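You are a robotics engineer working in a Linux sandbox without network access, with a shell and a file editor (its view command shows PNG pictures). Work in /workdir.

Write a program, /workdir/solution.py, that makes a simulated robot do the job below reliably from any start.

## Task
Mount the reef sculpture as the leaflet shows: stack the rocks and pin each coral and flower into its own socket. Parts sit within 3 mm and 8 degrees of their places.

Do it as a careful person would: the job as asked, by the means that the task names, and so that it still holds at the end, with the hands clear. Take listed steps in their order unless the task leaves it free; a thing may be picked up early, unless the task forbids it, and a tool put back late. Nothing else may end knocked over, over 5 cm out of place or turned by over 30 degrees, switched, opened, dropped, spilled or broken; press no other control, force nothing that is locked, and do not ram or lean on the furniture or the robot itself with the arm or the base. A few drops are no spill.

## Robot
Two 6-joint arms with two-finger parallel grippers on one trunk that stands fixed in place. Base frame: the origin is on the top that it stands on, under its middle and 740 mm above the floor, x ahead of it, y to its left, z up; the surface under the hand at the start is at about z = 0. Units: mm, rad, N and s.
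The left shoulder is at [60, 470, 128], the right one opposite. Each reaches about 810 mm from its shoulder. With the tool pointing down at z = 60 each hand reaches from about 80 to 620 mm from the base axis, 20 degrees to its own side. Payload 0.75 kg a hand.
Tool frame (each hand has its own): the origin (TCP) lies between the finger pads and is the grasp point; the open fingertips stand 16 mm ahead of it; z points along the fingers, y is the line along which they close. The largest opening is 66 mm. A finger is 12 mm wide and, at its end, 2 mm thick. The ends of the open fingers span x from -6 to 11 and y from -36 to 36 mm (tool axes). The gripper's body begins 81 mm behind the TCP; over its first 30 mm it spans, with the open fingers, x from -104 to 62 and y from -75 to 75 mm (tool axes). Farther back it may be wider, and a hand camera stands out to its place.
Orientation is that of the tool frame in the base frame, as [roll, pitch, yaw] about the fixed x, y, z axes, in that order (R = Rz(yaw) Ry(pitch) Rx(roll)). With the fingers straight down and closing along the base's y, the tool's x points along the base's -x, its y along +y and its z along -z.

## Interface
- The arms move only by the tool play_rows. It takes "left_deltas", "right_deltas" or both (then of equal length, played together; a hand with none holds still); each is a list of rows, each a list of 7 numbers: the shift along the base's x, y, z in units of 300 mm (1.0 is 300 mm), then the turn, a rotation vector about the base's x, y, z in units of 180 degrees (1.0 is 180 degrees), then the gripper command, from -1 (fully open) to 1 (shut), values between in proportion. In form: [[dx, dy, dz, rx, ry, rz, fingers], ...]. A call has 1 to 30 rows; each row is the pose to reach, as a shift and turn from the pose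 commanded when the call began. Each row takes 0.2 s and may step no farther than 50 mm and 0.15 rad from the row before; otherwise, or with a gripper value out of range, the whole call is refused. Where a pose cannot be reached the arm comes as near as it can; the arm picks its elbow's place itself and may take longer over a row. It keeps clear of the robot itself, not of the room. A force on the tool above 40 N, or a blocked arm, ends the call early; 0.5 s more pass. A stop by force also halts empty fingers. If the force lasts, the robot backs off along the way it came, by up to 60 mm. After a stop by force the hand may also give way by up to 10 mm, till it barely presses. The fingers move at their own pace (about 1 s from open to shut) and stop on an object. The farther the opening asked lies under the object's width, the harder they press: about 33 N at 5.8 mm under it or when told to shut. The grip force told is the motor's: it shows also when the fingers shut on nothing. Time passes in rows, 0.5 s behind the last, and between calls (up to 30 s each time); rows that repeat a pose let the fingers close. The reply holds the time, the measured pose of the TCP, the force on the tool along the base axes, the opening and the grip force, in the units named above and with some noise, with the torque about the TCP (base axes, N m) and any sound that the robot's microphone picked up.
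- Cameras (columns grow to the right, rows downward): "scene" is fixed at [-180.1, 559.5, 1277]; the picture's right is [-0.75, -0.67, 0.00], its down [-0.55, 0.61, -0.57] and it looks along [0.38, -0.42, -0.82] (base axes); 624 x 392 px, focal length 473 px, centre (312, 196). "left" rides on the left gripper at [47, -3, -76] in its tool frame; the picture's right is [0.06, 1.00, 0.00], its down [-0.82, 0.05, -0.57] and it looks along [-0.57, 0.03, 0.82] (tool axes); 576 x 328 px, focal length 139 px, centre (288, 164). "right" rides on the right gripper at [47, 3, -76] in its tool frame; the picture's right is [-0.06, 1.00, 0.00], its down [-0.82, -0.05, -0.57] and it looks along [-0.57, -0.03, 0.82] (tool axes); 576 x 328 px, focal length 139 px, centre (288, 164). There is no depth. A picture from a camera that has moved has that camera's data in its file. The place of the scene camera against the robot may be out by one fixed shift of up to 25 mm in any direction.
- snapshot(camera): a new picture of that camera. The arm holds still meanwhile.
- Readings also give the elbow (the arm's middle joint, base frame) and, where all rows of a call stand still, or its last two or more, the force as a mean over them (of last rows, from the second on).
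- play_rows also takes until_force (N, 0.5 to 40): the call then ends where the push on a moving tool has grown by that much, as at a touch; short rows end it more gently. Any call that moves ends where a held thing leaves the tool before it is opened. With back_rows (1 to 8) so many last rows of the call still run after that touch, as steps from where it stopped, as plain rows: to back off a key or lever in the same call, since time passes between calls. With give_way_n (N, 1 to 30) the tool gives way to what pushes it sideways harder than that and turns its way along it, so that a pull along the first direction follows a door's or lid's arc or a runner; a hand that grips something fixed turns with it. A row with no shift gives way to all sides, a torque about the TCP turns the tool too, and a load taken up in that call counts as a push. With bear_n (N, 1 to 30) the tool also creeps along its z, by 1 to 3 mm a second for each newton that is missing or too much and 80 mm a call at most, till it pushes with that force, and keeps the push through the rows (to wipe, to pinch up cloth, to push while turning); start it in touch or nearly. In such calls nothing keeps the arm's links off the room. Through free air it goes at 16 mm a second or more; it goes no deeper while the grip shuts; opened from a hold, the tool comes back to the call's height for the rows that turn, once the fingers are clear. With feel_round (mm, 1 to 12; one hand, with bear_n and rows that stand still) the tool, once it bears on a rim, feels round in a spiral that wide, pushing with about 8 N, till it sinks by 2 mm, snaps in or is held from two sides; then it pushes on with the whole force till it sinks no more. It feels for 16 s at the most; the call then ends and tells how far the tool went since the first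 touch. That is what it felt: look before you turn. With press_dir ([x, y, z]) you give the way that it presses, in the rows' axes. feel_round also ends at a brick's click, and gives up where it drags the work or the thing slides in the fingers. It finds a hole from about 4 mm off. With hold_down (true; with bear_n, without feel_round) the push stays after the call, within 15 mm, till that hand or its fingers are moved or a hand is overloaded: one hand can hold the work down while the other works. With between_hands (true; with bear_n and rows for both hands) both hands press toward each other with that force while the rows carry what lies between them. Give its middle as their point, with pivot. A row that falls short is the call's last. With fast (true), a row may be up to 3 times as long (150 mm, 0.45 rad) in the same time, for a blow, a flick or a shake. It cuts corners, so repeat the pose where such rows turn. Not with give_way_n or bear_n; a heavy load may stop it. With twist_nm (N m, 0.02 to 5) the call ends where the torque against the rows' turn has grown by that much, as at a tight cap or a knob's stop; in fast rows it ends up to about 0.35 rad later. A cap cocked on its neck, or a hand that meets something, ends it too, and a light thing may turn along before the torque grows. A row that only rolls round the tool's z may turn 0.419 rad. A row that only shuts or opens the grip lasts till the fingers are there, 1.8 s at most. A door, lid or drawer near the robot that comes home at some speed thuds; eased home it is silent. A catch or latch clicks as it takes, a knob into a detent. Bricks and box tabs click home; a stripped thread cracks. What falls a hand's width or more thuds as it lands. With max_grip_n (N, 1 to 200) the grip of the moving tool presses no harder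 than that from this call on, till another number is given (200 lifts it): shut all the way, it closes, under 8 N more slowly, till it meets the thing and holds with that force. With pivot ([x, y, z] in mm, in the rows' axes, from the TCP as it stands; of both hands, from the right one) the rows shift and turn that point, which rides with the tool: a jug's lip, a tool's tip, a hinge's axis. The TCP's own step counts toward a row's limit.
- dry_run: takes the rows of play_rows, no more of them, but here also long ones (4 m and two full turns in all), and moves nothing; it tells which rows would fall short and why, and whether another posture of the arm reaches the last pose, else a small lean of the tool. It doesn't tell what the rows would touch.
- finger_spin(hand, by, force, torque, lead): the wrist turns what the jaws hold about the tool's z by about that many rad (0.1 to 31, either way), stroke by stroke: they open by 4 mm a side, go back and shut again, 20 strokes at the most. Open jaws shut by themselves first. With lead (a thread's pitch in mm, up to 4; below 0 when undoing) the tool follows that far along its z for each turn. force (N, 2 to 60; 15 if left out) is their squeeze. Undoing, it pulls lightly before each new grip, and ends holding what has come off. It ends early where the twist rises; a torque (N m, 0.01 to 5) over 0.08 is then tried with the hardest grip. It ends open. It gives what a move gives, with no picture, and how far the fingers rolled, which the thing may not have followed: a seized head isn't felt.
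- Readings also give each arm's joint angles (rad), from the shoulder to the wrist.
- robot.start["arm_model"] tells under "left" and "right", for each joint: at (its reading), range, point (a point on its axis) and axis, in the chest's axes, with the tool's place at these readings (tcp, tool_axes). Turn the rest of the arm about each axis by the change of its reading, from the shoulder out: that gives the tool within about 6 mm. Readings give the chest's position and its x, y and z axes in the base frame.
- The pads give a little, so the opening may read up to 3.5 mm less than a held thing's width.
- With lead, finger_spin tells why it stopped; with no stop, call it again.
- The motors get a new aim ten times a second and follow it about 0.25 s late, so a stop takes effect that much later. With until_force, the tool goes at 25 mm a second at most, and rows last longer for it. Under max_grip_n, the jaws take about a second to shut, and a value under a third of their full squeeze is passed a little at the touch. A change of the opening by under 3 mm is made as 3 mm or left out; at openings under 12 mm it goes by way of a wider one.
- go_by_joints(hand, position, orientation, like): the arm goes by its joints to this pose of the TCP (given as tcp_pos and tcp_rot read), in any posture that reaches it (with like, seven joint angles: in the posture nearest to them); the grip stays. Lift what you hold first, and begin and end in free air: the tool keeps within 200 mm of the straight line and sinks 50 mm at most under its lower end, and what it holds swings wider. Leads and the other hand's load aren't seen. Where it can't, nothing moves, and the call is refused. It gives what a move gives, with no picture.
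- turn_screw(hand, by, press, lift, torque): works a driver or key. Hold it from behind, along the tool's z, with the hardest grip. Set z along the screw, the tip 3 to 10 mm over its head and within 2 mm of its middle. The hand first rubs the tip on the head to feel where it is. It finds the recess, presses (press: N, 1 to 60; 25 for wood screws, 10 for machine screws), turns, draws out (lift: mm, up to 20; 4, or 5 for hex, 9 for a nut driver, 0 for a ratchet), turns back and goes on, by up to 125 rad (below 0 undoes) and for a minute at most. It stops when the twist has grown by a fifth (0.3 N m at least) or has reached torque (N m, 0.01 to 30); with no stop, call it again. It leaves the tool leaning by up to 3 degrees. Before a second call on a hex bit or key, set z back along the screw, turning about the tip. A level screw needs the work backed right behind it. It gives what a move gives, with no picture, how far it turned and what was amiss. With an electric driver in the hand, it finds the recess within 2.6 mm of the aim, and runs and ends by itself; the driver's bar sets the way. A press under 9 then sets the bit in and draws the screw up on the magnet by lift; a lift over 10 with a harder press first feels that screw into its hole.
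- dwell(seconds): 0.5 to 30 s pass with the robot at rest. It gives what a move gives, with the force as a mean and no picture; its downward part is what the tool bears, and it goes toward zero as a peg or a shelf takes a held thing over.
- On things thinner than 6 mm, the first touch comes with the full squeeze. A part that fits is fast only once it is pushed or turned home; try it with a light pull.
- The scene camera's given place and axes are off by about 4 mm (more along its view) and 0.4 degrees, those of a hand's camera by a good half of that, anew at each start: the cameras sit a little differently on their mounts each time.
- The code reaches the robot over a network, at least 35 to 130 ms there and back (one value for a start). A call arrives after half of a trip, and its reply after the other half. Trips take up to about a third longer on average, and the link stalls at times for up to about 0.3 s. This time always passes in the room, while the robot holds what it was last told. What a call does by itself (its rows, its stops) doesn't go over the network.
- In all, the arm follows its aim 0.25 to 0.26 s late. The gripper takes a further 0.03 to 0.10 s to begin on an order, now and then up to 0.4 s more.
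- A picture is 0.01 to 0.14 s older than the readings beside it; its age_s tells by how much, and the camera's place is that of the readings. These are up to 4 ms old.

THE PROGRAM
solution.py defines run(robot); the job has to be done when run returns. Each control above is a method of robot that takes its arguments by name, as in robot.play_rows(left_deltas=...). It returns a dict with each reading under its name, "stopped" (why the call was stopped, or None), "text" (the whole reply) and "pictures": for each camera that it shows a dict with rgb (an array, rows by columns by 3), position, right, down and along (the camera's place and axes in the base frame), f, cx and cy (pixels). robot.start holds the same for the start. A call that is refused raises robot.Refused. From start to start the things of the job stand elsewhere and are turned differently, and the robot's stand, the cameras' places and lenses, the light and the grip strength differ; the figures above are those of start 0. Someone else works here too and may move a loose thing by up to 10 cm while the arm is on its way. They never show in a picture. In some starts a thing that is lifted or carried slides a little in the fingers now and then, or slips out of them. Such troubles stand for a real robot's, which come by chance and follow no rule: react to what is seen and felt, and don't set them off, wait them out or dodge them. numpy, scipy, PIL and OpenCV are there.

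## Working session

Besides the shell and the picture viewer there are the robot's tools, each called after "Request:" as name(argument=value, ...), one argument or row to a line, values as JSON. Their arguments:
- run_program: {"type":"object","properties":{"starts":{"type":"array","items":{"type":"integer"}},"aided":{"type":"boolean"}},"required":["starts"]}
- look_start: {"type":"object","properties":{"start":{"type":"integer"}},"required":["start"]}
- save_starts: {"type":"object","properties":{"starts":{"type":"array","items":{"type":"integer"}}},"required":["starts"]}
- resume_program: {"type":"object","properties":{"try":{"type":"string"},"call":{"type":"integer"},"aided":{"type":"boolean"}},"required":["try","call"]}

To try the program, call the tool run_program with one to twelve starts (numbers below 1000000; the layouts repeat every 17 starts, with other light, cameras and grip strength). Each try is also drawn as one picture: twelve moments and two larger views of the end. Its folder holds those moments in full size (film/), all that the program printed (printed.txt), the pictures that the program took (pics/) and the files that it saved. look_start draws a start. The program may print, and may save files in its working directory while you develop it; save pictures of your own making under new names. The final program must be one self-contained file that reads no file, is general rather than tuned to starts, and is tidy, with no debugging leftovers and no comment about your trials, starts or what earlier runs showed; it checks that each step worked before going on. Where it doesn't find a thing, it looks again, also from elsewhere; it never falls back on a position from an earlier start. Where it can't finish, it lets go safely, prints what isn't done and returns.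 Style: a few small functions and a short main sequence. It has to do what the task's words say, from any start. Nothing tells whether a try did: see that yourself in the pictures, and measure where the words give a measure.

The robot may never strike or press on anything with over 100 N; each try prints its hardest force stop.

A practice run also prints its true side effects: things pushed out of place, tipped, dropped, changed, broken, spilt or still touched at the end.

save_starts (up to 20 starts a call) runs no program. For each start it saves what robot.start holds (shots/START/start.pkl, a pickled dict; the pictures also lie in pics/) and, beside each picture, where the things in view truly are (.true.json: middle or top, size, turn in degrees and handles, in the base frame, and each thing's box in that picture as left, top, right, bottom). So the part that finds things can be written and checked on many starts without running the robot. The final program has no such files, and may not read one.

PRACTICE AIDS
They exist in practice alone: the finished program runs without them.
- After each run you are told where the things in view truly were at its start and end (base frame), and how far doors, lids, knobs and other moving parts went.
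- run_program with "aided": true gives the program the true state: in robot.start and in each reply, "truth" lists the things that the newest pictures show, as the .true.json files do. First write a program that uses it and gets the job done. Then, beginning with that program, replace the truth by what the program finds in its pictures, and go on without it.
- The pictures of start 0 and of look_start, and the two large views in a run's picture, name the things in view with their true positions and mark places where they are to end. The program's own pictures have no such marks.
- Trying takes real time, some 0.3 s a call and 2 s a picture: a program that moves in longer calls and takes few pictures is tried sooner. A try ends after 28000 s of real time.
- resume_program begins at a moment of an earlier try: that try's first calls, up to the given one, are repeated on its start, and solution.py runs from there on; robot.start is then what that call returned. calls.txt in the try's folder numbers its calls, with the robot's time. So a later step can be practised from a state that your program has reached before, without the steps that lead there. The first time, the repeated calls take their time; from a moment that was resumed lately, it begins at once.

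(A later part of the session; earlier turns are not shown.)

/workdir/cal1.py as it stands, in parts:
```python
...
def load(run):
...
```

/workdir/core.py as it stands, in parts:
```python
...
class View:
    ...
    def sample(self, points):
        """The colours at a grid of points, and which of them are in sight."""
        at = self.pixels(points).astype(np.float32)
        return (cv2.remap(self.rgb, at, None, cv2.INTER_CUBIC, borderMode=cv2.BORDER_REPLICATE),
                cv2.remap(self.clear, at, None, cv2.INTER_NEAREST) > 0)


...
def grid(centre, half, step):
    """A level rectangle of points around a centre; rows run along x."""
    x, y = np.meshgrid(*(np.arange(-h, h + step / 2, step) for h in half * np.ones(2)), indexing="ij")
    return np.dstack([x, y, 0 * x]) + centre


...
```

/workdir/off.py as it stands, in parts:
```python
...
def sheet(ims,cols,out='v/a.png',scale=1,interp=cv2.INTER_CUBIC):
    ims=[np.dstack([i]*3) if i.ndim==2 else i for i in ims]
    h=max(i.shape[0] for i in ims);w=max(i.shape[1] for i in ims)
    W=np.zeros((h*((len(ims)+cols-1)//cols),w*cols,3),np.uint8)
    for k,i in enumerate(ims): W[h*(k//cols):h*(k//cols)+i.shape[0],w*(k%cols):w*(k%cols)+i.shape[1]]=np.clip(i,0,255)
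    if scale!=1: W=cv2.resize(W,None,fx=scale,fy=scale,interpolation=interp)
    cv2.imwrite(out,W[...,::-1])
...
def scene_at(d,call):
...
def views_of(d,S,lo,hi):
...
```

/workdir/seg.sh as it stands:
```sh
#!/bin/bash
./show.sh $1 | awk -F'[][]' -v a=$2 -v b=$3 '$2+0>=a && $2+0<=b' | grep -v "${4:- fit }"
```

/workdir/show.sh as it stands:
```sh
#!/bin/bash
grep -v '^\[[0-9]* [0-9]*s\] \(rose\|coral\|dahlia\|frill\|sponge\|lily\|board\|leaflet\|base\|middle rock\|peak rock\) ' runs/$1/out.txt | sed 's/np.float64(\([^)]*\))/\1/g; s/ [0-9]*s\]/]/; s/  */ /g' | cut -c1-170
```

```bash
cd /workdir; export OMP_NUM_THREADS=1 OPENBLAS_NUM_THREADS=1; ls start0 start0/pics shots/0 shots/0/pics 2>/dev/null | head -40; python3 - <<'E'
from off import *
ims=[]
for d,lo,hi in (('024_start49',138,147),('024_start36',138,150)):
    S=scene_at(d,lo+2);V=views_of(d,S,lo,hi);print(list(V),S.peak.place)
    for k in list(V)[-4:]:
        ims.append(V[k].sample(grid(S.peak.place,50,0.4))[0])
sheet(ims,4)
E
./seg.sh 024_start49 130 300 | cut -c1-120 | head -30
```

```text
shots/0:
pics
start.pkl

shots/0/pics:
000_left.json
000_left.png
000_left.true.json
000_right.json
000_right.png
000_right.true.json
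000_scene.json
000_scene.png
000_scene.true.json

start0:
pics

start0/pics:
000_left.json
000_left.png
000_right.json
000_right.png
000_scene.json
000_scene.png
[139, 141, 143, 145, 147] [242.5  182.68  56.88]
[138, 140, 142, 144, 146] [247.34 181.07  57.03]
[130] in [-0. -0.5 0.1]
[139] seated middle rock True [ 0.1 -0.7 0.2] [ 0. -0.1 0.4]
[139] ===== peak rock middle rock [ 0. 0. 37.]
[145] examined peak rock True [242.7 182.4 56.9] 0 0
[145] grip peak rock left score 9.75 pick 7.85 hold 20.0 66.0
[147] TROUBLE the peak rock is not where it was
[246] ===== peak rock middle rock [ 0. 0. 37.]
[253] examined peak rock True [265.2 241.6 56.8] 0 0
[253] grip peak rock left score 9.68 pick 7.96 hold 20.0 66.0
[262] at grip [ 0.6 0.3 -0.5]
[266] hold [-0.3 -0.3 -0.3] [-0. 0. -0.] 53.0
[266] seat plan 7.28 (0.0, 0.0)
[268] hold [-0.3 -0.3 -0.3] [-0. 0. -0.] 53.0
[268] ring 3 3 [0.3 0.2 0. ]
[272] hold [-0.3 -0.3 -0.3] [0. 0. 0.] 53.0
[272] ring 3 3 [-0. -0.1 0. ]
[275] over (0, 0) [ 0.4 -0.1 22.1]
[277] in [-0.1 -0.5 -0.4]
[286] seated peak rock True [ 0. 0.1 -0.2] [0. 0. 0.2]
[286] ===== rose base [ 85.6 34.3 -13. ]
[293] rose [(0.89, 0), (0.66, 58), (0.65, 58), (0.64, 58)]
[293] examined rose True [ 56.4 -327.4 -0.5] 0 145
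[293] grip rose right score 1.87 pick 1.83 hold 21.0 46.0
```

View /workdir/v/a.png

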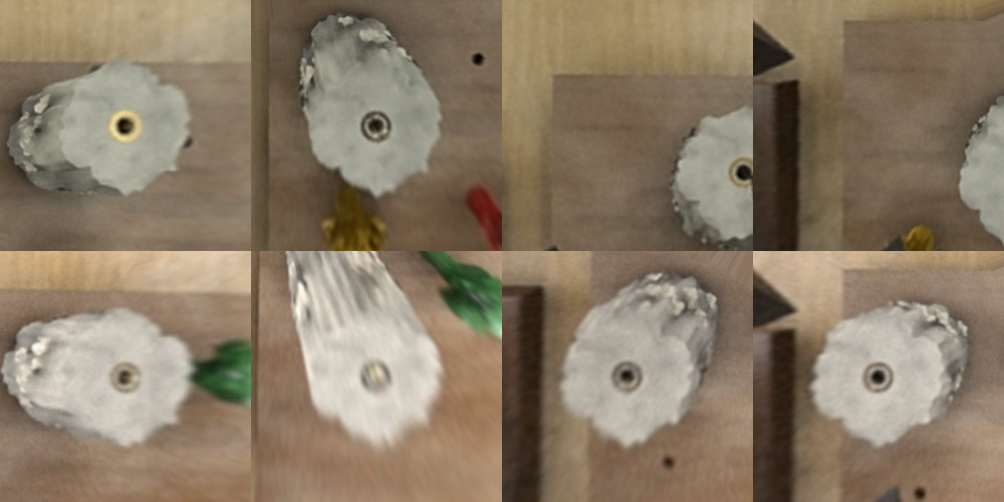

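View /workdir/runs/024_start49/film.png

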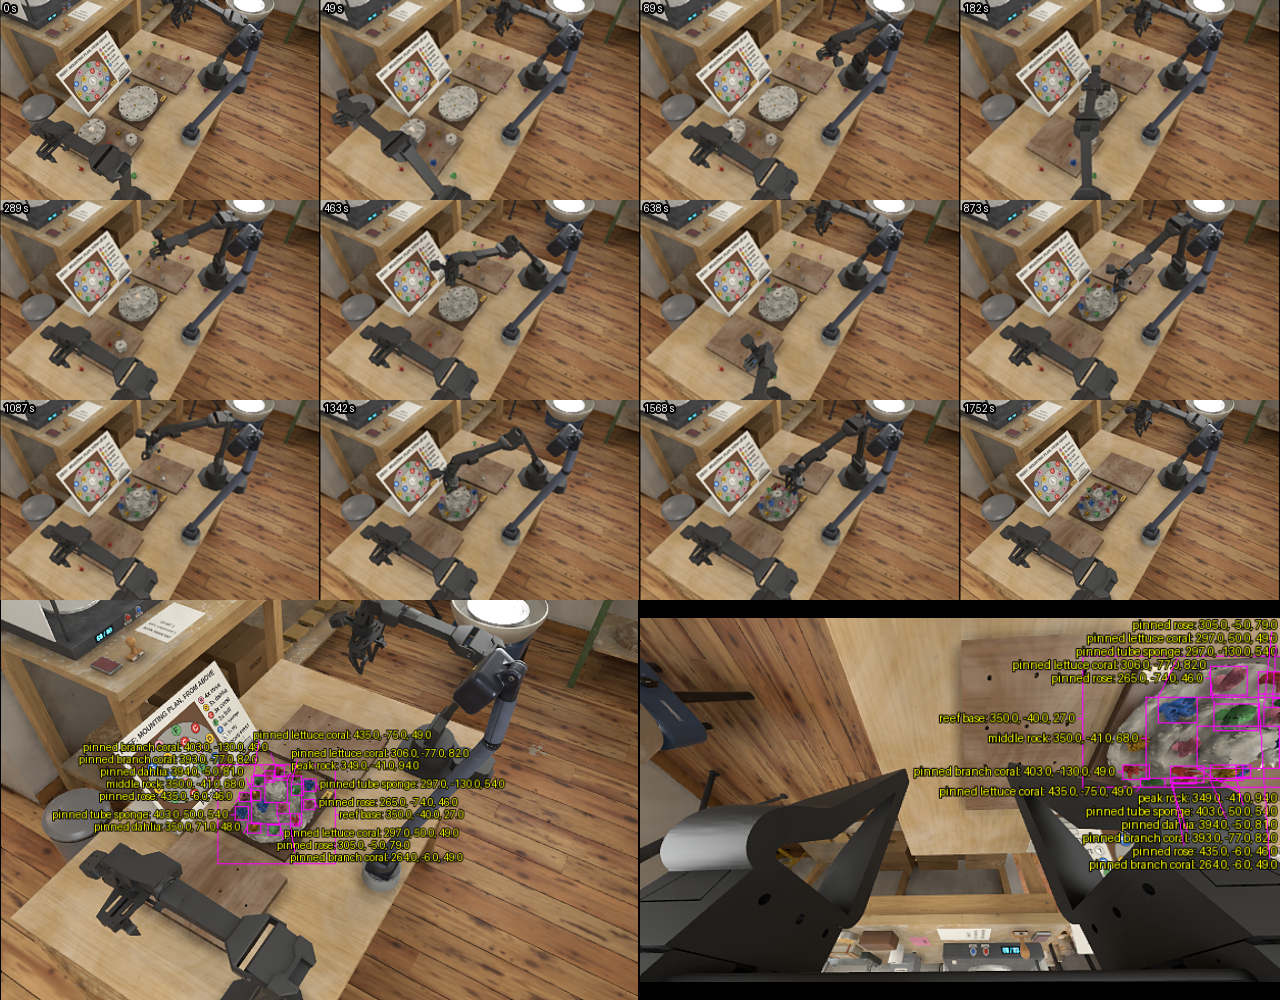

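```bash
cd /workdir && ls && wc -l src/*.py && cat build.sh && cat src/45_leaflet.py
```

```text
b1.py
b2.py
be.py
be2.py
be3.py
bias.py
build.sh
cal.npy
cal1.py
cal2.py
core.py
dev.py
drift.py
e1.py
ed.py
ep.py
ev.py
ev2.py
ev3.py
ev4.py
ev5.py
exp
fith.py
fric.py
fric2.py
fric3.py
g1.py
g2.py
g3.py
hy.py
hy2.py
i1.py
l1.py
l2.py
learn.py
logs
m1.py
m2.py
m3.py
m4.py
m5.py
m6.py
m7.py
mont.py
mv.py
off.py
old
p1.py
p2.py
p3.py
p4.py
p5.py
p6.py
pics
replay.py
runs
s1.py
seg.sh
shots
show.sh
solution.py
src
start0
t1.py
t10.py
t11.py
t12.py
t13.py
t14.py
t15.py
t2.py
t3.py
t4.py
t5.py
t6.py
t7.py
t8.py
t9.py
tb.sh
tj.py
tk.py
tr.py
traj.py
v
  251 src/10_arm.py
  162 src/20_view.py
   89 src/30_find.py
   79 src/32_solid.py
  173 src/35_rock.py
  183 src/40_part.py
   81 src/45_leaflet.py
  124 src/50_scene.py
  215 src/60_plan.py
  278 src/70_act.py
  112 src/90_main.py
 1747 total
#!/bin/bash
cd /workdir; cat src/[0-9]*.py > core.py
if [ "$1" = dev ]; then cat core.py exp/wrap.py > solution.py; fi
if [ "$1" = final ]; then grep -v '#D$' core.py > solution.py; fi
# ---------------------------------------------------------------- the boards and the leaflet

BOARD_HALF = np.array([164.0, 120.0])


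def board_tint(rgb, grey):
    red, blue, light = chroma(rgb, grey)
    return np.clip(0.75 * red + 0.66 * blue - 0.1 * light, -0.06, 0.14)


def board_rim(*steps):
    """Points along a board's edge, at each of these steps outward."""
    edge = np.array([(s, t, 0) for t in np.linspace(-0.9, 0.9, 19) for s in (-1, 1)])
    edge = np.vstack([edge, edge[:, [1, 0, 2]]])
    return np.vstack([edge * np.r_[BOARD_HALF, 0] + np.trunc(edge) * step for step in steps])


def find_boards(views, furniture):
    """The two boards that hold the kit: rectangles darker and redder than the table, with a sharp upper edge."""
    plane = table_map(BOARD_TOP, 3.0)
    score = cv2.blur(overhead(views, plane, board_tint), (3, 3))
    score = np.clip(score - np.percentile(score, 30), 0, 0.07)
    for solid in furniture:
        score[solid.gap(plane) < 30] = 0
    boards = []
    for _ in range(2):
        contrast, place, axes = best_layout(score, plane, board_rim(-60, -10, -4, 4, 10), np.arange(-45, 45, 1.5) * DEG,
                                            np.repeat([1, 1, 1, -1, -1], len(board_rim(0))))
        if contrast < 0.008:
            raise Trouble("a board is not in sight")
        near = grid(place, abs(axes[:2, :2]) @ BOARD_HALF + 20, 1.0)
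        shade = cv2.GaussianBlur(overhead(views, near, lambda rgb, grey: chroma(rgb, grey)[2]), (0, 0), 1.0)
        _, place, axes = best_layout(np.minimum(np.hypot(*np.gradient(shade)), 0.06), near, board_rim(0),
                                     heading(axes[:, 0]) + np.arange(-4, 4, 0.4) * DEG)
        note("board", contrast, place, heading(axes[:, 0]) / DEG)  #D
        boards.append(Solid(place, axes, BOARD_HALF, BOARD_TOP))
        score[boards[-1].gap(plane - UP) < 0] = 0
    return boards


def disc_kind(rgb, grey):
    """The kind of part that a disc of the leaflet stands for."""
    red, blue, _ = (np.median(c) for c in chroma(rgb, grey))
    if np.hypot(red, blue) < 0.12:
        return "lily"
    hues = {"rose": 25, "coral": -5, "dahlia": -78, "frill": -145, "sponge": 135}
    return max(hues, key=lambda kind: np.cos(hues[kind] * DEG - np.arctan2(blue, red)))


def read_leaflet(views, spots, marks):
    """The room that the leaflet takes up, and the kind of part that its plan shows at each of these marks."""
    discs = np.array([place for kind, place, _ in spots if place[2] > 70 and kind != "lily"])
    if len(discs) < 8:
        raise Trouble("the leaflet is not in sight")
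    centre = np.median(discs, 0)
    x, y, z = (discs - centre).T
    shift, skew, lean = adjust(lambda p: (x - 30 * p[0] - p[1] * y - p[2] * z) / 3, 3, 10)
    normal = unit(np.array([-1, skew, lean]))
    left = unit(np.cross(normal, UP))
    axes = np.column_stack([np.cross(left, normal), left, normal])
    sheet = grid(0, (170, 280), 2.0) @ axes.T + centre + [30 * shift, 0, 0]
    pictures = [(view, *view.sample(sheet)) for view in views if unit(view.eye - centre) @ normal > 0.6]
    colourful = sum(seen * ramp(np.hypot(*chroma(rgb, view.arm.grey)[:2]), 0.1, 0.3) for view, rgb, seen in pictures)
    colourful = cv2.blur(colourful / np.maximum(sum(seen for _, _, seen in pictures), 1), (9, 9))
    signs = np.where(marks.any(1), 1, -1)
    between = (marks[:, None] + marks)[np.triu(abs(norm(marks[:, None] - marks, axis=2) - 66) < 8)] / 2
    _, centre, _ = best_layout(colourful, sheet, np.vstack([marks, between]), [0.0], np.r_[signs, [-1] * len(between)])
    kinds = []
    for mark in marks:
        disc = (np.c_[AROUND, 0 * AROUND[:, 0]][None] * 13 + mark) @ axes.T + centre
        shown = sorted(((norm(v.eye - disc[0, 0]), v, *v.sample(disc)) for v, _, _ in pictures), key=lambda s: s[0])
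        votes = [disc_kind(rgb, view.arm.grey) for _, view, rgb, seen in shown if seen.all()][:5]
        if not votes:
            raise Trouble("a part of the leaflet is not in sight")
        kinds.append(max(votes, key=votes.count))
        note(mark[:2], votes) if len(set(votes)) > 1 else None  #D
    note("leaflet", centre, normal, "".join(k[0] for k in kinds))  #D
    middle = centre - 70 * left
    return [Solid(middle + 3 * axes[:, 0] + 2 * normal, axes, (155, 214), 170)], kinds
```

```bash
cd /workdir && cat src/90_main.py && cat l2.py && cat ed.py && cat tb.sh && cat seg.sh
```

```text
# ---------------------------------------------------------------- the job

PATIENCE = 25    # how many steps may go wrong


def share_out(scene, kind):
    """Pairs the free seats and the loose parts of one kind, so that these travel least sideways."""
    seats = [seat for seat in scene.seats if seat.name == kind and not seat.thing]
    parts = [part for part in scene.parts if part.name == kind and not part.mounted]
    cost = [[(seat.pose[0][1] - part.place[1]) ** 2 - 1e7 * (seat.chosen is part)
             + 1e5 * astray(scene, part) * norm(seat.pose[0] - part.place) for part in parts] for seat in seats]
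    return [(seats[i], parts[j]) for i, j in zip(*linear_sum_assignment(np.reshape(cost, (len(seats), len(parts)))))]


def astray(scene, part):
    """Whether a loose part lies on the sculpture, in the way of others."""
    return any(rock.solids()[0].gap(part.middle()) < 30 and part.middle()[2] > rock.place[2] for rock in scene.rocks)


def next_job(scene):
    """A seat and its thing.  Rocks first, then the sockets from below and from the far side; what gave trouble waits."""
    for seat, rock in zip(scene.seats, scene.rocks[1:]):
        if not seat.thing:
            return seat, rock
    jobs = [job for kind in TINTS for job in share_out(scene, kind)]
    if not jobs:
        raise Trouble("a part is not in sight")
    return min(jobs, key=lambda job: (job[0].misses // 3, not astray(scene, job[1]), job[0].chosen is not job[1],
                                      scene.rocks.index(job[0].rock), -job[0].point[0]))


def deliver(scene, arm, seat, regrip):
    """Mounts the held thing, or puts it down for a better grip."""
    thing = arm.held
    score, way = plan_seat(scene, arm, thing, arm.hold, seat)
    note("seat plan", score, way)  #D
    if score < -8 or regrip:
        return put_down(scene, arm, seat)
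    smooth = set_in(scene, arm, seat, *way)
    if not (smooth and isinstance(thing, Part) and thing.name != "lily" and is_seated(scene, thing, seat, [arm.look()])
            or is_seated(scene, thing, seat, look_around(scene, thing))):
        raise Trouble(f"the {thing.name} does not sit right")


def inspect(scene):
    """Looks the finished sculpture over from close by."""
    views = []
    for seat in reversed(scene.seats[2:]):
        if sum(outline.range < 160 for outline in scene.outlines(views, seat.thing)) < 2 or seat.name == "lily":
            views += look_around(scene, seat.thing, 2)
    faults = [seat.name for seat in scene.seats[2:] if not is_seated(scene, seat.thing, seat, views)]
    if faults:
        raise Trouble(f"out of place: {', '.join(faults)}")


def back_off(scene):
    """After trouble: frees empty fingers and lifts the hands."""
    for arm in scene.arms:
        if arm.held and arm.width < arm.held.width - 12:
            arm.held = None
        if not arm.held and arm.opening < 1:
            arm.grip(min(max(arm.width + OPEN_BY, 46), WIDE))
        place, axes = arm.pose()
        if place[2] < 150:
            arm.creep(place + 25 * UP, axes, 6.0)
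            arm.travel([raised(arm, arm.q, rise) for rise in np.linspace(0, 175 - place[2], 4)[1:]])


def finish(scene, seat):
    """Puts down what is still held, parks the arms and tells what is not done."""
    for arm in scene.arms:
        with suppress(Trouble):
            if arm.held:
                put_down(scene, arm, seat)
    for arm in scene.arms * 2:
        with suppress(Trouble):
            park(scene, arm)
    missing = [seat.name for seat in scene.seats if not seat.thing] + ["corals and flowers"] * (not scene.leaflet)
    print("Not mounted: " + ", ".join(missing) if missing else "The sculpture is mounted.")


def run(robot):
    scene = Scene(robot)
    for arm in scene.arms:
        arm.anchor()
    lost, seat, misses, patience = True, None, 0, PATIENCE
    while patience > 0:
        try:
            if lost:
                back_off(scene)
                survey(scene)
                lost = False
            dump(scene)  #D
            full = [arm for arm in scene.arms if arm.held]
            if full:
                deliver(scene, full[0], seat, regrip=misses > 1)
            elif all(seat.thing for seat in scene.seats):
                inspect(scene)
                break
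            else:
                (seat, thing), misses = next_job(scene), 0
                note("=====", seat.name, seat.rock.name, seat.point)  #D
                patience -= seat.lays > 1
                pick(scene, thing, seat)
        except Trouble as trouble:
            note("TROUBLE", trouble)  #D
            dump(scene)  #D
            lost, misses, patience = True, misses + 1, patience - 1
            if seat:
                seat.misses += 1
    finish(scene, seat)
    robot.snapshot(camera="scene")  #D
from off import *
import glob,core
from multiprocessing import Pool
core.note=lambda *a:0
def one(d):
    c=min(scenes(d));S=scene_at(d,c);V=list(views_of(d,S,0,c).values());rec=[];old=core.disc_kind
    def spy(rgb,grey):
        rec.append([np.median(x) for x in chroma(rgb,grey)]);return old(rgb,grey)
    core.disc_kind=spy;out=[]
    marks=np.array([s for r in S.rocks for s in r.sockets]);oldmax=max
    def mymax(*a,**k):
        if k.get('key') and getattr(k['key'],'__name__','')=='count': out.append(np.array(rec));rec.clear()
        return oldmax(*a,**k)
    core.max=mymax
    read_leaflet(V,coloured_spots(V),marks);core.disc_kind=old;del core.max
    return d,out
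if __name__=='__main__':
    ds=sorted(os.path.basename(p) for r in sys.argv[1:] for p in glob.glob(f'runs/{r}_start*'))
    R=Pool(4).map(one,ds);pickle.dump(R,open('v/l2.pkl','wb'))
    for k in 'rcsfdl':
        X=np.vstack([x[:5] for d,o in R for x,c in zip(o,'rcsfddcsfrfrrscdl') if c==k]);M=np.array([np.median(x[:5],0) for d,o in R for x,c in zip(o,'rcsfddcsfrfrrscdl') if c==k])
        print(k,len(X),'single p1/50/99',*np.percentile(X[:,:2],[1,50,99],axis=0),'| median min/max',M[:,:2].min(0),M[:,:2].max(0), 'hue',np.percentile(np.degrees(np.arctan2(M[:,1],M[:,0])),[0,50,100]),'sat',np.percentile(norm(M[:,:2],axis=1),[0,50,100]),'views',min(len(x) for d,o in R for x,c in zip(o,'rcsfddcsfrfrrscdl') if c==k))
    print([o[-1] for d,o in R if d=='024_start42'])
def sub(p,*pairs):
    import glob
    p=glob.glob(f'/workdir/src/{p}*')[0];s=open(p).read()
    for a,b in zip(pairs[::2],pairs[1::2]):
        if isinstance(a,tuple):
            i=s.index(a[0]);j=s.index(a[1],i+1) if a[1] else len(s);s=s[:i]+b+s[j:]
        else:
            assert s.count(a)==1,(p,s.count(a),a);s=s.replace(a,b)
    open(p,'w').write(s)
#!/bin/bash
for d in runs/$1_start*; do echo "$(basename $d): $(grep -a 'TROUBLE\|Traceback\|Error' $d/out.txt | sed 's/ [0-9]*s\] TROUBLE/]/; s/the //g' | cut -c1-70 | tr '\n' ' ') | heldup $(grep -ac 'held up' $d/out.txt) lays $(grep -ac '\] lay ' $d/out.txt) short $(grep -ac ' short ' $d/out.txt)"; done
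#!/bin/bash
./show.sh $1 | awk -F'[][]' -v a=$2 -v b=$3 '$2+0>=a && $2+0<=b' | grep -v "${4:- fit }"
```

```bash
cd /workdir && export OMP_NUM_THREADS=1 OPENBLAS_NUM_THREADS=1 && python3 - <<'E'
import pickle,numpy as np
R=pickle.load(open('v/l2.pkl','rb'))
print(len(R))
for k in 'rcsfdl':
    X=np.vstack([x[:5] for d,o in R for x,c in zip(o,'rcsfddcsfrfrrscdl') if c==k])
    s=np.hypot(X[:,0],X[:,1]);h=np.degrees(np.arctan2(X[:,1],X[:,0]))
    print(k,len(X),'sat',np.percentile(s,[0,1,5,50,95,99,100]).round(2),'hue',np.percentile(h,[0,1,5,50,95,99,100]).round(0),'light',np.percentile(X[:,2],[0,1,5,50,95,99,100]).round(2))
E
```

```text
48
r 883 sat [0.12 0.16 0.19 0.31 0.38 0.4  0.42] hue [18. 19. 21. 25. 39. 46. 68.] light [-0.46 -0.37 -0.29 -0.11  0.04  0.09  0.17]
c 642 sat [0.2  0.29 0.33 0.56 0.83 0.88 0.89] hue [-7. -5. -4. -0.  3.  5.  6.] light [-1.07 -1.03 -0.95 -0.63 -0.24 -0.16 -0.1 ]
s 642 sat [0.21 0.26 0.29 0.42 0.65 0.7  0.72] hue [112. 114. 117. 124. 132. 133. 135.] light [-0.61 -0.57 -0.48 -0.31 -0.11 -0.03  0.1 ]
f 670 sat [0.31 0.34 0.37 0.47 0.55 0.58 0.6 ] hue [-145. -144. -143. -140. -135. -133. -132.] light [-0.39 -0.34 -0.27 -0.11  0.02  0.09  0.18]
d 617 sat [0.24 0.28 0.36 0.55 0.74 0.81 0.86] hue [-100.  -92.  -88.  -77.  -74.  -73.  -70.] light [-0.34 -0.21 -0.15  0.01  0.15  0.21  0.26]
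l 233 sat [0.02 0.02 0.03 0.05 0.1  0.15 0.16] hue [ 85.  96. 103. 119. 132. 140. 150.] light [-0.    0.02  0.12  0.23  0.39  0.43  0.52]
```

```bash
cd /workdir && cat src/10_arm.py src/20_view.py
```

```text
"""Mounts the reef sculpture: the rocks first, then each coral and flower as the leaflet shows.

The arms calibrate themselves on a survey of the table.  Each thing is then measured again from
close by, gripped, measured in the hand, set into its place and checked there.
Lengths are in mm, angles in rad, both in the robot's base frame unless told otherwise.
"""
from contextlib import suppress
from copy import copy
from itertools import product

import cv2
import numpy as np
from scipy.optimize import linear_sum_assignment
from scipy.sparse import coo_matrix
from scipy.sparse.csgraph import connected_components
from scipy.spatial.transform import Rotation

UP = np.array([0.0, 0.0, 1.0])
DEG = np.pi / 180
norm = np.linalg.norm


class Trouble(Exception):
    """A step did not work; the caller looks again and tries anew."""


# ---------------------------------------------------------------- geometry

def rot_z(a):
    c, s = np.cos(a), np.sin(a)
    return np.array([[c, -s, 0], [s, c, 0], [0, 0, 1]])


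def rot_y(a):
    c, s = np.cos(a), np.sin(a)
    return np.array([[c, 0, s], [0, 1, 0], [-s, 0, c]])


def turned(vector):
    return Rotation.from_rotvec(vector).as_matrix()


def turn_of(matrix):
    return Rotation.from_matrix(matrix).as_rotvec()


def unit(v):
    return v / norm(v, axis=-1, keepdims=True)


def heading(v):
    return np.arctan2(v[1], v[0])


def tool(yaw, pitch):
    """Fingers down, closing level, their tips swung by pitch towards the heading yaw."""
    return rot_z(yaw) @ rot_y(np.pi - pitch)


def adjust(misfit, size, rounds=6, start=None):
    """Robust Gauss-Newton.  Misfits are in units of their noise, unknowns of their prior spread."""
    x = np.zeros(size) if start is None else start
    for _ in range(rounds):
        r = misfit(x)
        slope = np.stack([(misfit(x + 1e-3 * e) - r) * 1e3 for e in np.eye(size)], 1)
        weighted = slope.T / (1 + r * r / 2)
        x = x - np.linalg.solve(weighted @ slope + np.eye(size), weighted @ r + x)
    return x


# ---------------------------------------------------------------- the arms

UPPER, FORE, HAND, BEND = 305.9, 300.0, 199.7, 0.1957
LOWEST = np.array([-2.9, -1.7, 0.4, -2.0, 0.25, -2.95])
HIGHEST = np.array([2.9, 1.15, 3.0, 2.0, 2.1, 2.95])
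# Spread of an arm's errors: joint zeros, shift and tilt of its foot, shift and turn of its camera.
SPREAD = np.r_[[0.05] * 6, 6, 6, 4, 0.01, 0.01, [2.5] * 3, [0.004] * 3]
WIDE = 66.0
# Points of the hand (tool frame), and how far the robot keeps them from the rim of the arm's foot.
KEEP_OFF = np.array([(1, 37, -7, 60), (1, -37, -7, 60), (-1, 34, -77, 88), (-1, -34, -77, 88), (-104, 0, -115, 63)])


def forward(q):
    """TCP (from the shoulder) and tool axes at these joint angles."""
    waist = rot_z(q[0])
    forearm = waist @ rot_y(q[1] + q[2])
    axes = forearm @ rot_z(q[3]) @ rot_y(q[4]) @ rot_z(q[5])
    return waist @ rot_y(q[1] + BEND) @ UP * UPPER + forearm[:, 2] * FORE + axes[:, 2] * HAND, axes


def inverse(place, axes):
    """Joint angles for a TCP (from the shoulder) and tool axes; out of reach, the arm is straight."""
    wrist = place - axes[:, 2] * HAND
    span = np.clip(norm(wrist), 10, UPPER + FORE - 0.01)
    lean = np.arctan2(norm(wrist[:2]), wrist[2])
    upper = lean - np.arccos((UPPER ** 2 + span ** 2 - FORE ** 2) / (2 * UPPER * span))
    fore = lean + np.arccos((FORE ** 2 + span ** 2 - UPPER ** 2) / (2 * FORE * span))
    m = (rot_z(heading(wrist)) @ rot_y(fore)).T @ axes
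    return np.array([heading(wrist), upper - BEND, fore - upper + BEND, np.arctan2(m[1, 2], m[0, 2]),
                     np.arccos(np.clip(m[2, 2], -1, 1)), np.arctan2(m[2, 1], -m[2, 0])])


def legroom(q):
    """How far the hand is from where the robot would keep it off the arm's own foot."""
    place, axes = forward(q)
    points = place + KEEP_OFF[:, :3] @ axes.T
    return (np.hypot(np.maximum(norm(points[:, :2], axis=1) - 73, 0), points[:, 2] + 68) - KEEP_OFF[:, 3]).min()


def allowed(q):
    return bool((q > LOWEST).all() and (q < HIGHEST).all() and (q[2] < 2.2 or legroom(q) > -3))


def droop(q):
    """How far the joints' aim has to lead them to bear the arm's weight."""
    return np.array([0, -0.036 * norm(forward(q)[0][:2]), -9.5, -3 * np.sin(q[3]), 0, 0]) / 1000


def friction(q, way):
    """How far the joints trail their aim when they have turned this way."""
    return np.tanh(way / [1.2, 3, 4, 3, 3, 3] * 1000) * [4.5, 0.021 * norm(forward(q)[0][:2]), 6.5, 1, 1.2, 3] / 1000


class Arm:
    def __init__(self, robot, side):
        self.robot, self.side = robot, side
        self.sign = 1 if side == "left" else -1
        self.shoulder = np.array([60.0, 470.0 * self.sign, 128.0])
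        self.errors = np.zeros(len(SPREAD))
        self.opening = WIDE
        self.held = self.origin = None    # what it holds, and where that was
        self.hold = self.first_hold = None    # its pose in the tool frame, now and when it was taken
        self.bias = np.zeros(3)    # what slow moves have learnt to add to their goal
        self.failed = []    # readings that could not be reached, or at which a grip did not work
        place, axes = self.read(robot.start)
        eye, sight = camera_of(robot.start["pictures"][side])
        self.mount = axes.T @ (eye - place), axes.T @ sight
        self.aim, self.view = self.q, None

    def read(self, reply):
        place = np.array(reply[self.side + "_tcp_pos"], float)
        axes = Rotation.from_euler("xyz", reply[self.side + "_tcp_rot"]).as_matrix()
        self.q = inverse(place - self.shoulder, axes)
        self.width = reply[self.side + "_gripper_width"]
        return place, axes

    def pose(self, q=None, errors=None):
        """Where the tool truly is at these readings."""
        e = self.errors if errors is None else errors
        place, axes = forward((self.q if q is None else q) + e[:6])
        tilt = turned([e[9], e[10], 0])
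        return self.shoulder + e[6:9] + tilt @ place, tilt @ axes

    def lens(self, errors=None):
        """Place and axes of the hand's camera in the tool frame."""
        e = self.errors if errors is None else errors
        return self.mount[0] + e[11:14], turned(e[14:17]) @ self.mount[1]

    def joints(self, place, axes):
        """The readings at which the tool truly has this pose."""
        e = self.errors
        tilt = turned([e[9], e[10], 0])
        return inverse(tilt.T @ (place - self.shoulder - e[6:9]), tilt.T @ axes) - e[:6]

    def anchor(self, rise=0.0):
        """Gives the arm an absolute aim, from which later rows are counted."""
        self.aim = self.q + droop(self.q)
        place, axes = forward(self.aim)
        for up in (rise, rise + 15):
            with suppress(self.robot.Refused):
                self.read(self.robot.go_by_joints(
                    hand=self.side, position=(place + up * UP + self.shoulder).tolist(),
                    orientation=Rotation.from_matrix(axes).as_euler("xyz").tolist()))
                self.aim = inverse(place + up * UP, axes)
                return

    def play(self, aims):
        """Plays joint aims as rows."""
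        for first in range(0, len(aims), 30):
            place, axes = forward(self.aim)
            batch = aims[first:first + 30]
            rows = [np.r_[(p - place) / 300, turn_of(r @ axes.T) / np.pi, 1 - 2 * self.opening / WIDE].tolist()
                    for p, r in map(forward, batch)]
            try:
                reply = self.robot.play_rows(**{self.side + "_deltas": rows})
            except self.robot.Refused as refusal:
                self.anchor()
                raise Trouble(str(refusal)) from refusal
            self.read(reply)
            self.aim = batch[-1]
            if reply["stopped"] or norm(forward(self.aim)[0] - forward(self.q)[0]) > 45:
                self.anchor(rise=6)
                raise Trouble(f"the {self.side} arm was stopped: {reply['stopped']}")
            if "out of reach" in reply["text"]:
                note("      short", reply["text"].split("out of reach")[1][30:130])  #D
                self.anchor()
                if abs(aims[-1] - self.q).max() > 0.08:
                    self.failed.append(aims[-1])
                    raise Trouble(f"the {self.side} arm cannot take that posture")
                return

    def travel(self, stations, pace=40.0):
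        """Goes briskly through these readings."""
        aims = [self.aim]
        for q in stations:
            start, goal = aims[-1], q + droop(q)
            for count in range(1, 200):
                steps = np.linspace(start, goal, count + 1)
                poses = [forward(a) for a in steps]
                if all(norm(b[0] - a[0]) < pace and np.trace(b[1] @ a[1].T) > 1 + 2 * np.cos(0.135)
                       for a, b in zip(poses, poses[1:])):
                    break
            aims += list(steps[1:])
        self.play(aims[1:] + aims[-1:])
        self.bias = np.zeros(3)

    def creep(self, place, axes, pace=4.0):
        """Goes slowly and straight, each joint's aim leading it by its friction; returns the miss."""
        goal = self.joints(place + self.bias, axes)
        lead = droop(goal) + friction(goal, self.joints(place, axes) - self.q)
        length = max(norm(place - self.pose()[0]), 100 * norm(turn_of(axes @ self.pose()[1].T)))
        steps = np.linspace(self.q, goal, int(length / pace) + 2) + lead
        self.play([*steps[1:], steps[-1]])
        return self.pose()[0] - place

    def settle(self, place, axes, within=1.0):
        """Comes down to a pose in legs, each making up for the miss of the last; returns the miss."""
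        high = self.pose()[0][2] - place[2]
        for rest in [rest for rest in (0.5 * high, 0.2 * high) if rest > 3] + [0, 0, 0]:
            miss = self.creep(place + min(rest, self.pose()[0][2] - place[2]) * UP, axes)
            if not rest and norm(miss[:2]) < within and miss[2] < 2 * within:
                break
            self.bias -= np.clip(miss, -4, 4) * [0.6, 0.6, 0.4]
        return self.pose()[0] - place

    def has_failed(self, q):
        return sum(abs(q - failed).max() < 0.3 for failed in self.failed)

    def ease(self):
        """Stops pressing on what the tool touches."""
        self.play([self.q + droop(self.q)] * 2)

    def grip(self, opening):
        self.opening = opening
        self.play([self.aim] * 2)

    def look(self):
        self.view = View(self, self.robot.snapshot(camera=self.side)["pictures"][self.side])
        return self.view


# ---------------------------------------------------------------- pictures

def camera_of(picture):
    axes = np.column_stack([picture["right"], picture["down"], picture["along"]])
    return np.array(picture["position"], float), Rotation.from_matrix(axes).as_matrix()


class View:
    """A picture of a hand's camera, with the readings at which it was taken."""

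    def __init__(self, arm, picture):
        self.arm, self.rgb, self.focal = arm, np.ascontiguousarray(picture["rgb"], np.uint8), picture["f"]
        self.centre = np.array([picture["cx"], picture["cy"]]) - 0.5
        eye, sight = camera_of(picture)
        axes = sight @ arm.mount[1].T
        self.q = inverse(eye - axes @ arm.mount[0] - arm.shoulder, axes)
        self.width = arm.width
        self.update()

    def camera(self, errors=None):
        (place, axes), (eye, sight) = self.arm.pose(self.q, errors), self.arm.lens(errors)
        return place + axes @ eye, axes @ sight

    def update(self):
        """Takes up the arm's calibration and masks the fingers."""
        self.tool = place, axes = self.arm.pose(self.q)
        self.eye, self.sight = self.camera()
        self.clear = np.ones(self.rgb.shape[:2], np.uint8)
        self.clear[-48:] = 0
        for side in (-1, 1):
            for piece in (FINGER_OUTLINE[:4], FINGER_OUTLINE[2:]):
                corners = (piece + [0, self.width / 2, 0]) * [1, side, 1]
                outline = cv2.convexHull(self.pixels(place + corners @ axes.T).astype(np.int32))
                cv2.fillConvexPoly(self.clear, outline, 0)

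    def imagined(self, q):
        """The same camera at other readings."""
        other = copy(self)
        other.q = q
        other.update()
        return other

    def pixels(self, points):
        local = (points - self.eye) @ self.sight
        return local[..., :2] / np.maximum(local[..., 2:], 1.0) * self.focal + self.centre

    def rays(self, pixels):
        flat = (pixels - self.centre) / self.focal
        return unit(np.concatenate([flat, np.ones_like(flat[..., :1])], -1)) @ self.sight.T

    def sample(self, points):
        """The colours at a grid of points, and which of them are in sight."""
        at = self.pixels(points).astype(np.float32)
        return (cv2.remap(self.rgb, at, None, cv2.INTER_CUBIC, borderMode=cv2.BORDER_REPLICATE),
                cv2.remap(self.clear, at, None, cv2.INTER_NEAREST) > 0)


FINGER_OUTLINE = np.array([[11, -2, 18], [-6, -2, 18], [17, 22, -30], [-14, -2, -30], [17, -2, -30],
                           [26, 50, -48], [26, 50, -72], [-25, 50, -60], [-25, -2, -60], [5, -2, -62]], float)


def grid(centre, half, step):
    """A level rectangle of points around a centre; rows run along x."""
    x, y = np.meshgrid(*(np.arange(-h, h + step / 2, step) for h in half * np.ones(2)), indexing="ij")
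    return np.dstack([x, y, 0 * x]) + centre


# ---------------------------------------------------------------- calibration

TABLE_TOP, PLATE_TOP, BOARD_TOP, BASE_TOP, MIDDLE_HEIGHT = 0.0, 12.0, 20.0, 42.0, 32.8
LEVELS = np.array([TABLE_TOP, BOARD_TOP, BASE_TOP, BOARD_TOP + MIDDLE_HEIGHT])


def features(view):
    """SIFT features of the picture as seen from above: places, rays, looks and headings."""
    ground = grid(np.r_[view.eye[:2], 30], 1.6 * (view.eye[2] - 30), 1.75)
    colours, seen = view.sample(ground)
    x, y, w, h = cv2.boundingRect(seen.astype(np.uint8))
    ground, grey, seen = (a[y:y + h, x:x + w] for a in (ground, colours[..., 1], seen))
    spots, looks = cv2.SIFT_create(contrastThreshold=0.01).detectAndCompute(
        np.ascontiguousarray(grey), cv2.erode(seen.astype(np.uint8), np.ones((7, 7))))
    small = [k for k, s in enumerate(spots) if s.size < 11]
    places = ground[0, 0] + np.array([[spots[k].pt[1] - 0.25, spots[k].pt[0] - 0.25, 0] for k in small]) * 1.75
    return (places, unit(places - view.eye) @ view.sight, np.sqrt(looks[small] / looks[small].sum(1)[:, None]),
            np.array([spots[k].angle for k in small]) * DEG)


def matches(found):
    """Pairs of features, numbered through all pictures, that show the same spot."""
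    first = np.cumsum([0] + [len(f[0]) for f in found])
    pairs = []
    for i, a in enumerate(found):
        for j, b in enumerate(found[:i]):
            likeness, rows = a[2] @ b[2].T, np.arange(len(a[2]))
            best = likeness.argmax(1)
            gap = 1 - likeness[rows, best]
            likeness[rows, best] = 0
            good = ((gap < 0.6 * (1 - likeness.max(1))) & (gap < 0.09) & (norm(a[0] - b[0][best], axis=1) < 80)
                    & (np.cos(a[3] - b[3][best]) > 0.9))
            pairs.append(np.c_[first[i] + rows, first[j] + best][good])
    return np.vstack(pairs)


def crossings(eyes, rays, track, weights):
    """For each track, the point nearest to all its rays."""
    across = (np.eye(3) - rays[:, :, None] * rays[:, None]) * weights[:, None, None]
    total = coo_matrix((np.ones(len(track)), (track, np.arange(len(track))))).tocsr()
    return np.linalg.solve((total @ across.reshape(-1, 9)).reshape(-1, 3, 3) + 1e-12 * np.eye(3),
                           (total @ (across @ eyes[:, :, None])[..., 0])[..., None])[..., 0]


def calibrate(arms, views):
    """Finds the arms' errors such that all pictures agree on the spots that they share."""
    found = [features(v) for v in views]
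    pairs = matches(found)
    owner = np.repeat(np.arange(len(views)), [len(f[0]) for f in found])
    local = np.vstack([f[1] for f in found])

    def lines(x):
        errors = x.reshape(len(arms), -1) * SPREAD
        eyes, sights = map(np.array, zip(*(v.camera(errors[arms.index(v.arm)]) for v in views)))
        return lambda k: (eyes[owner[k]], (sights[owner[k]] @ local[k, :, None])[..., 0])

    def skew(x, among):
        (eye_a, a), (eye_b, b) = map(lines(x), among.T)
        n, m = np.cross(eye_a - eye_b, a), np.cross(eye_a - eye_b, b)
        return (n * b).sum(1) / np.sqrt((n * n + m * m).sum(1) + 1e-9)

    def bundle(x, spots, track, weights):
        eyes, rays = lines(x)(spots)
        points = crossings(eyes, rays, track, weights)
        return points, np.cross(unit(points[track] - eyes), rays), norm(points[track] - eyes, axis=1)

    x = np.zeros(len(arms) * len(SPREAD))
    for noise in (0.02, 0.003):
        x = adjust(lambda x: skew(x, pairs[::4]) / noise, len(x), 4, x)
    pairs = pairs[abs(skew(x, pairs)) < 0.004]
    label = connected_components(coo_matrix((np.ones(len(pairs)), pairs.T), (len(local),) * 2), False)[1]
    sound = np.ones(len(local), bool)
    for _ in range(2):
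        spots = np.flatnonzero(sound & (np.bincount(label, sound)[label] >= 3))
        track = np.unique(label[spots], return_inverse=True)[1]
        points, _, ranges = bundle(x, spots, track, np.ones(len(spots)))
        rise = max(np.arange(-14, 14, 0.5), key=lambda r: (abs(points[:, 2:] + r - LEVELS) < 1.5).sum())
        level = LEVELS[abs(points[:, 2:] + rise - LEVELS).argmin(1)]
        flat = abs(points[:, 2] + rise - level) < 3

        def misfit(x):
            moved, off, _ = bundle(x, spots, track, ranges ** -2.0)
            return np.r_[off.ravel() / 0.0015, (moved[:, 2] - level)[flat]]

        x = adjust(misfit, len(x), 4, x)
        off = norm(bundle(x, spots, track, ranges ** -2.0)[1], axis=1)
        sound[spots[off > 0.005]] = False
    if len(spots) < 500 or np.median(off) > 0.003:
        raise Trouble("the pictures do not agree on where the cameras are")
    for arm, errors in zip(arms, x.reshape(len(arms), -1) * SPREAD):
        arm.errors = errors
    for view in views:
        view.update()
```

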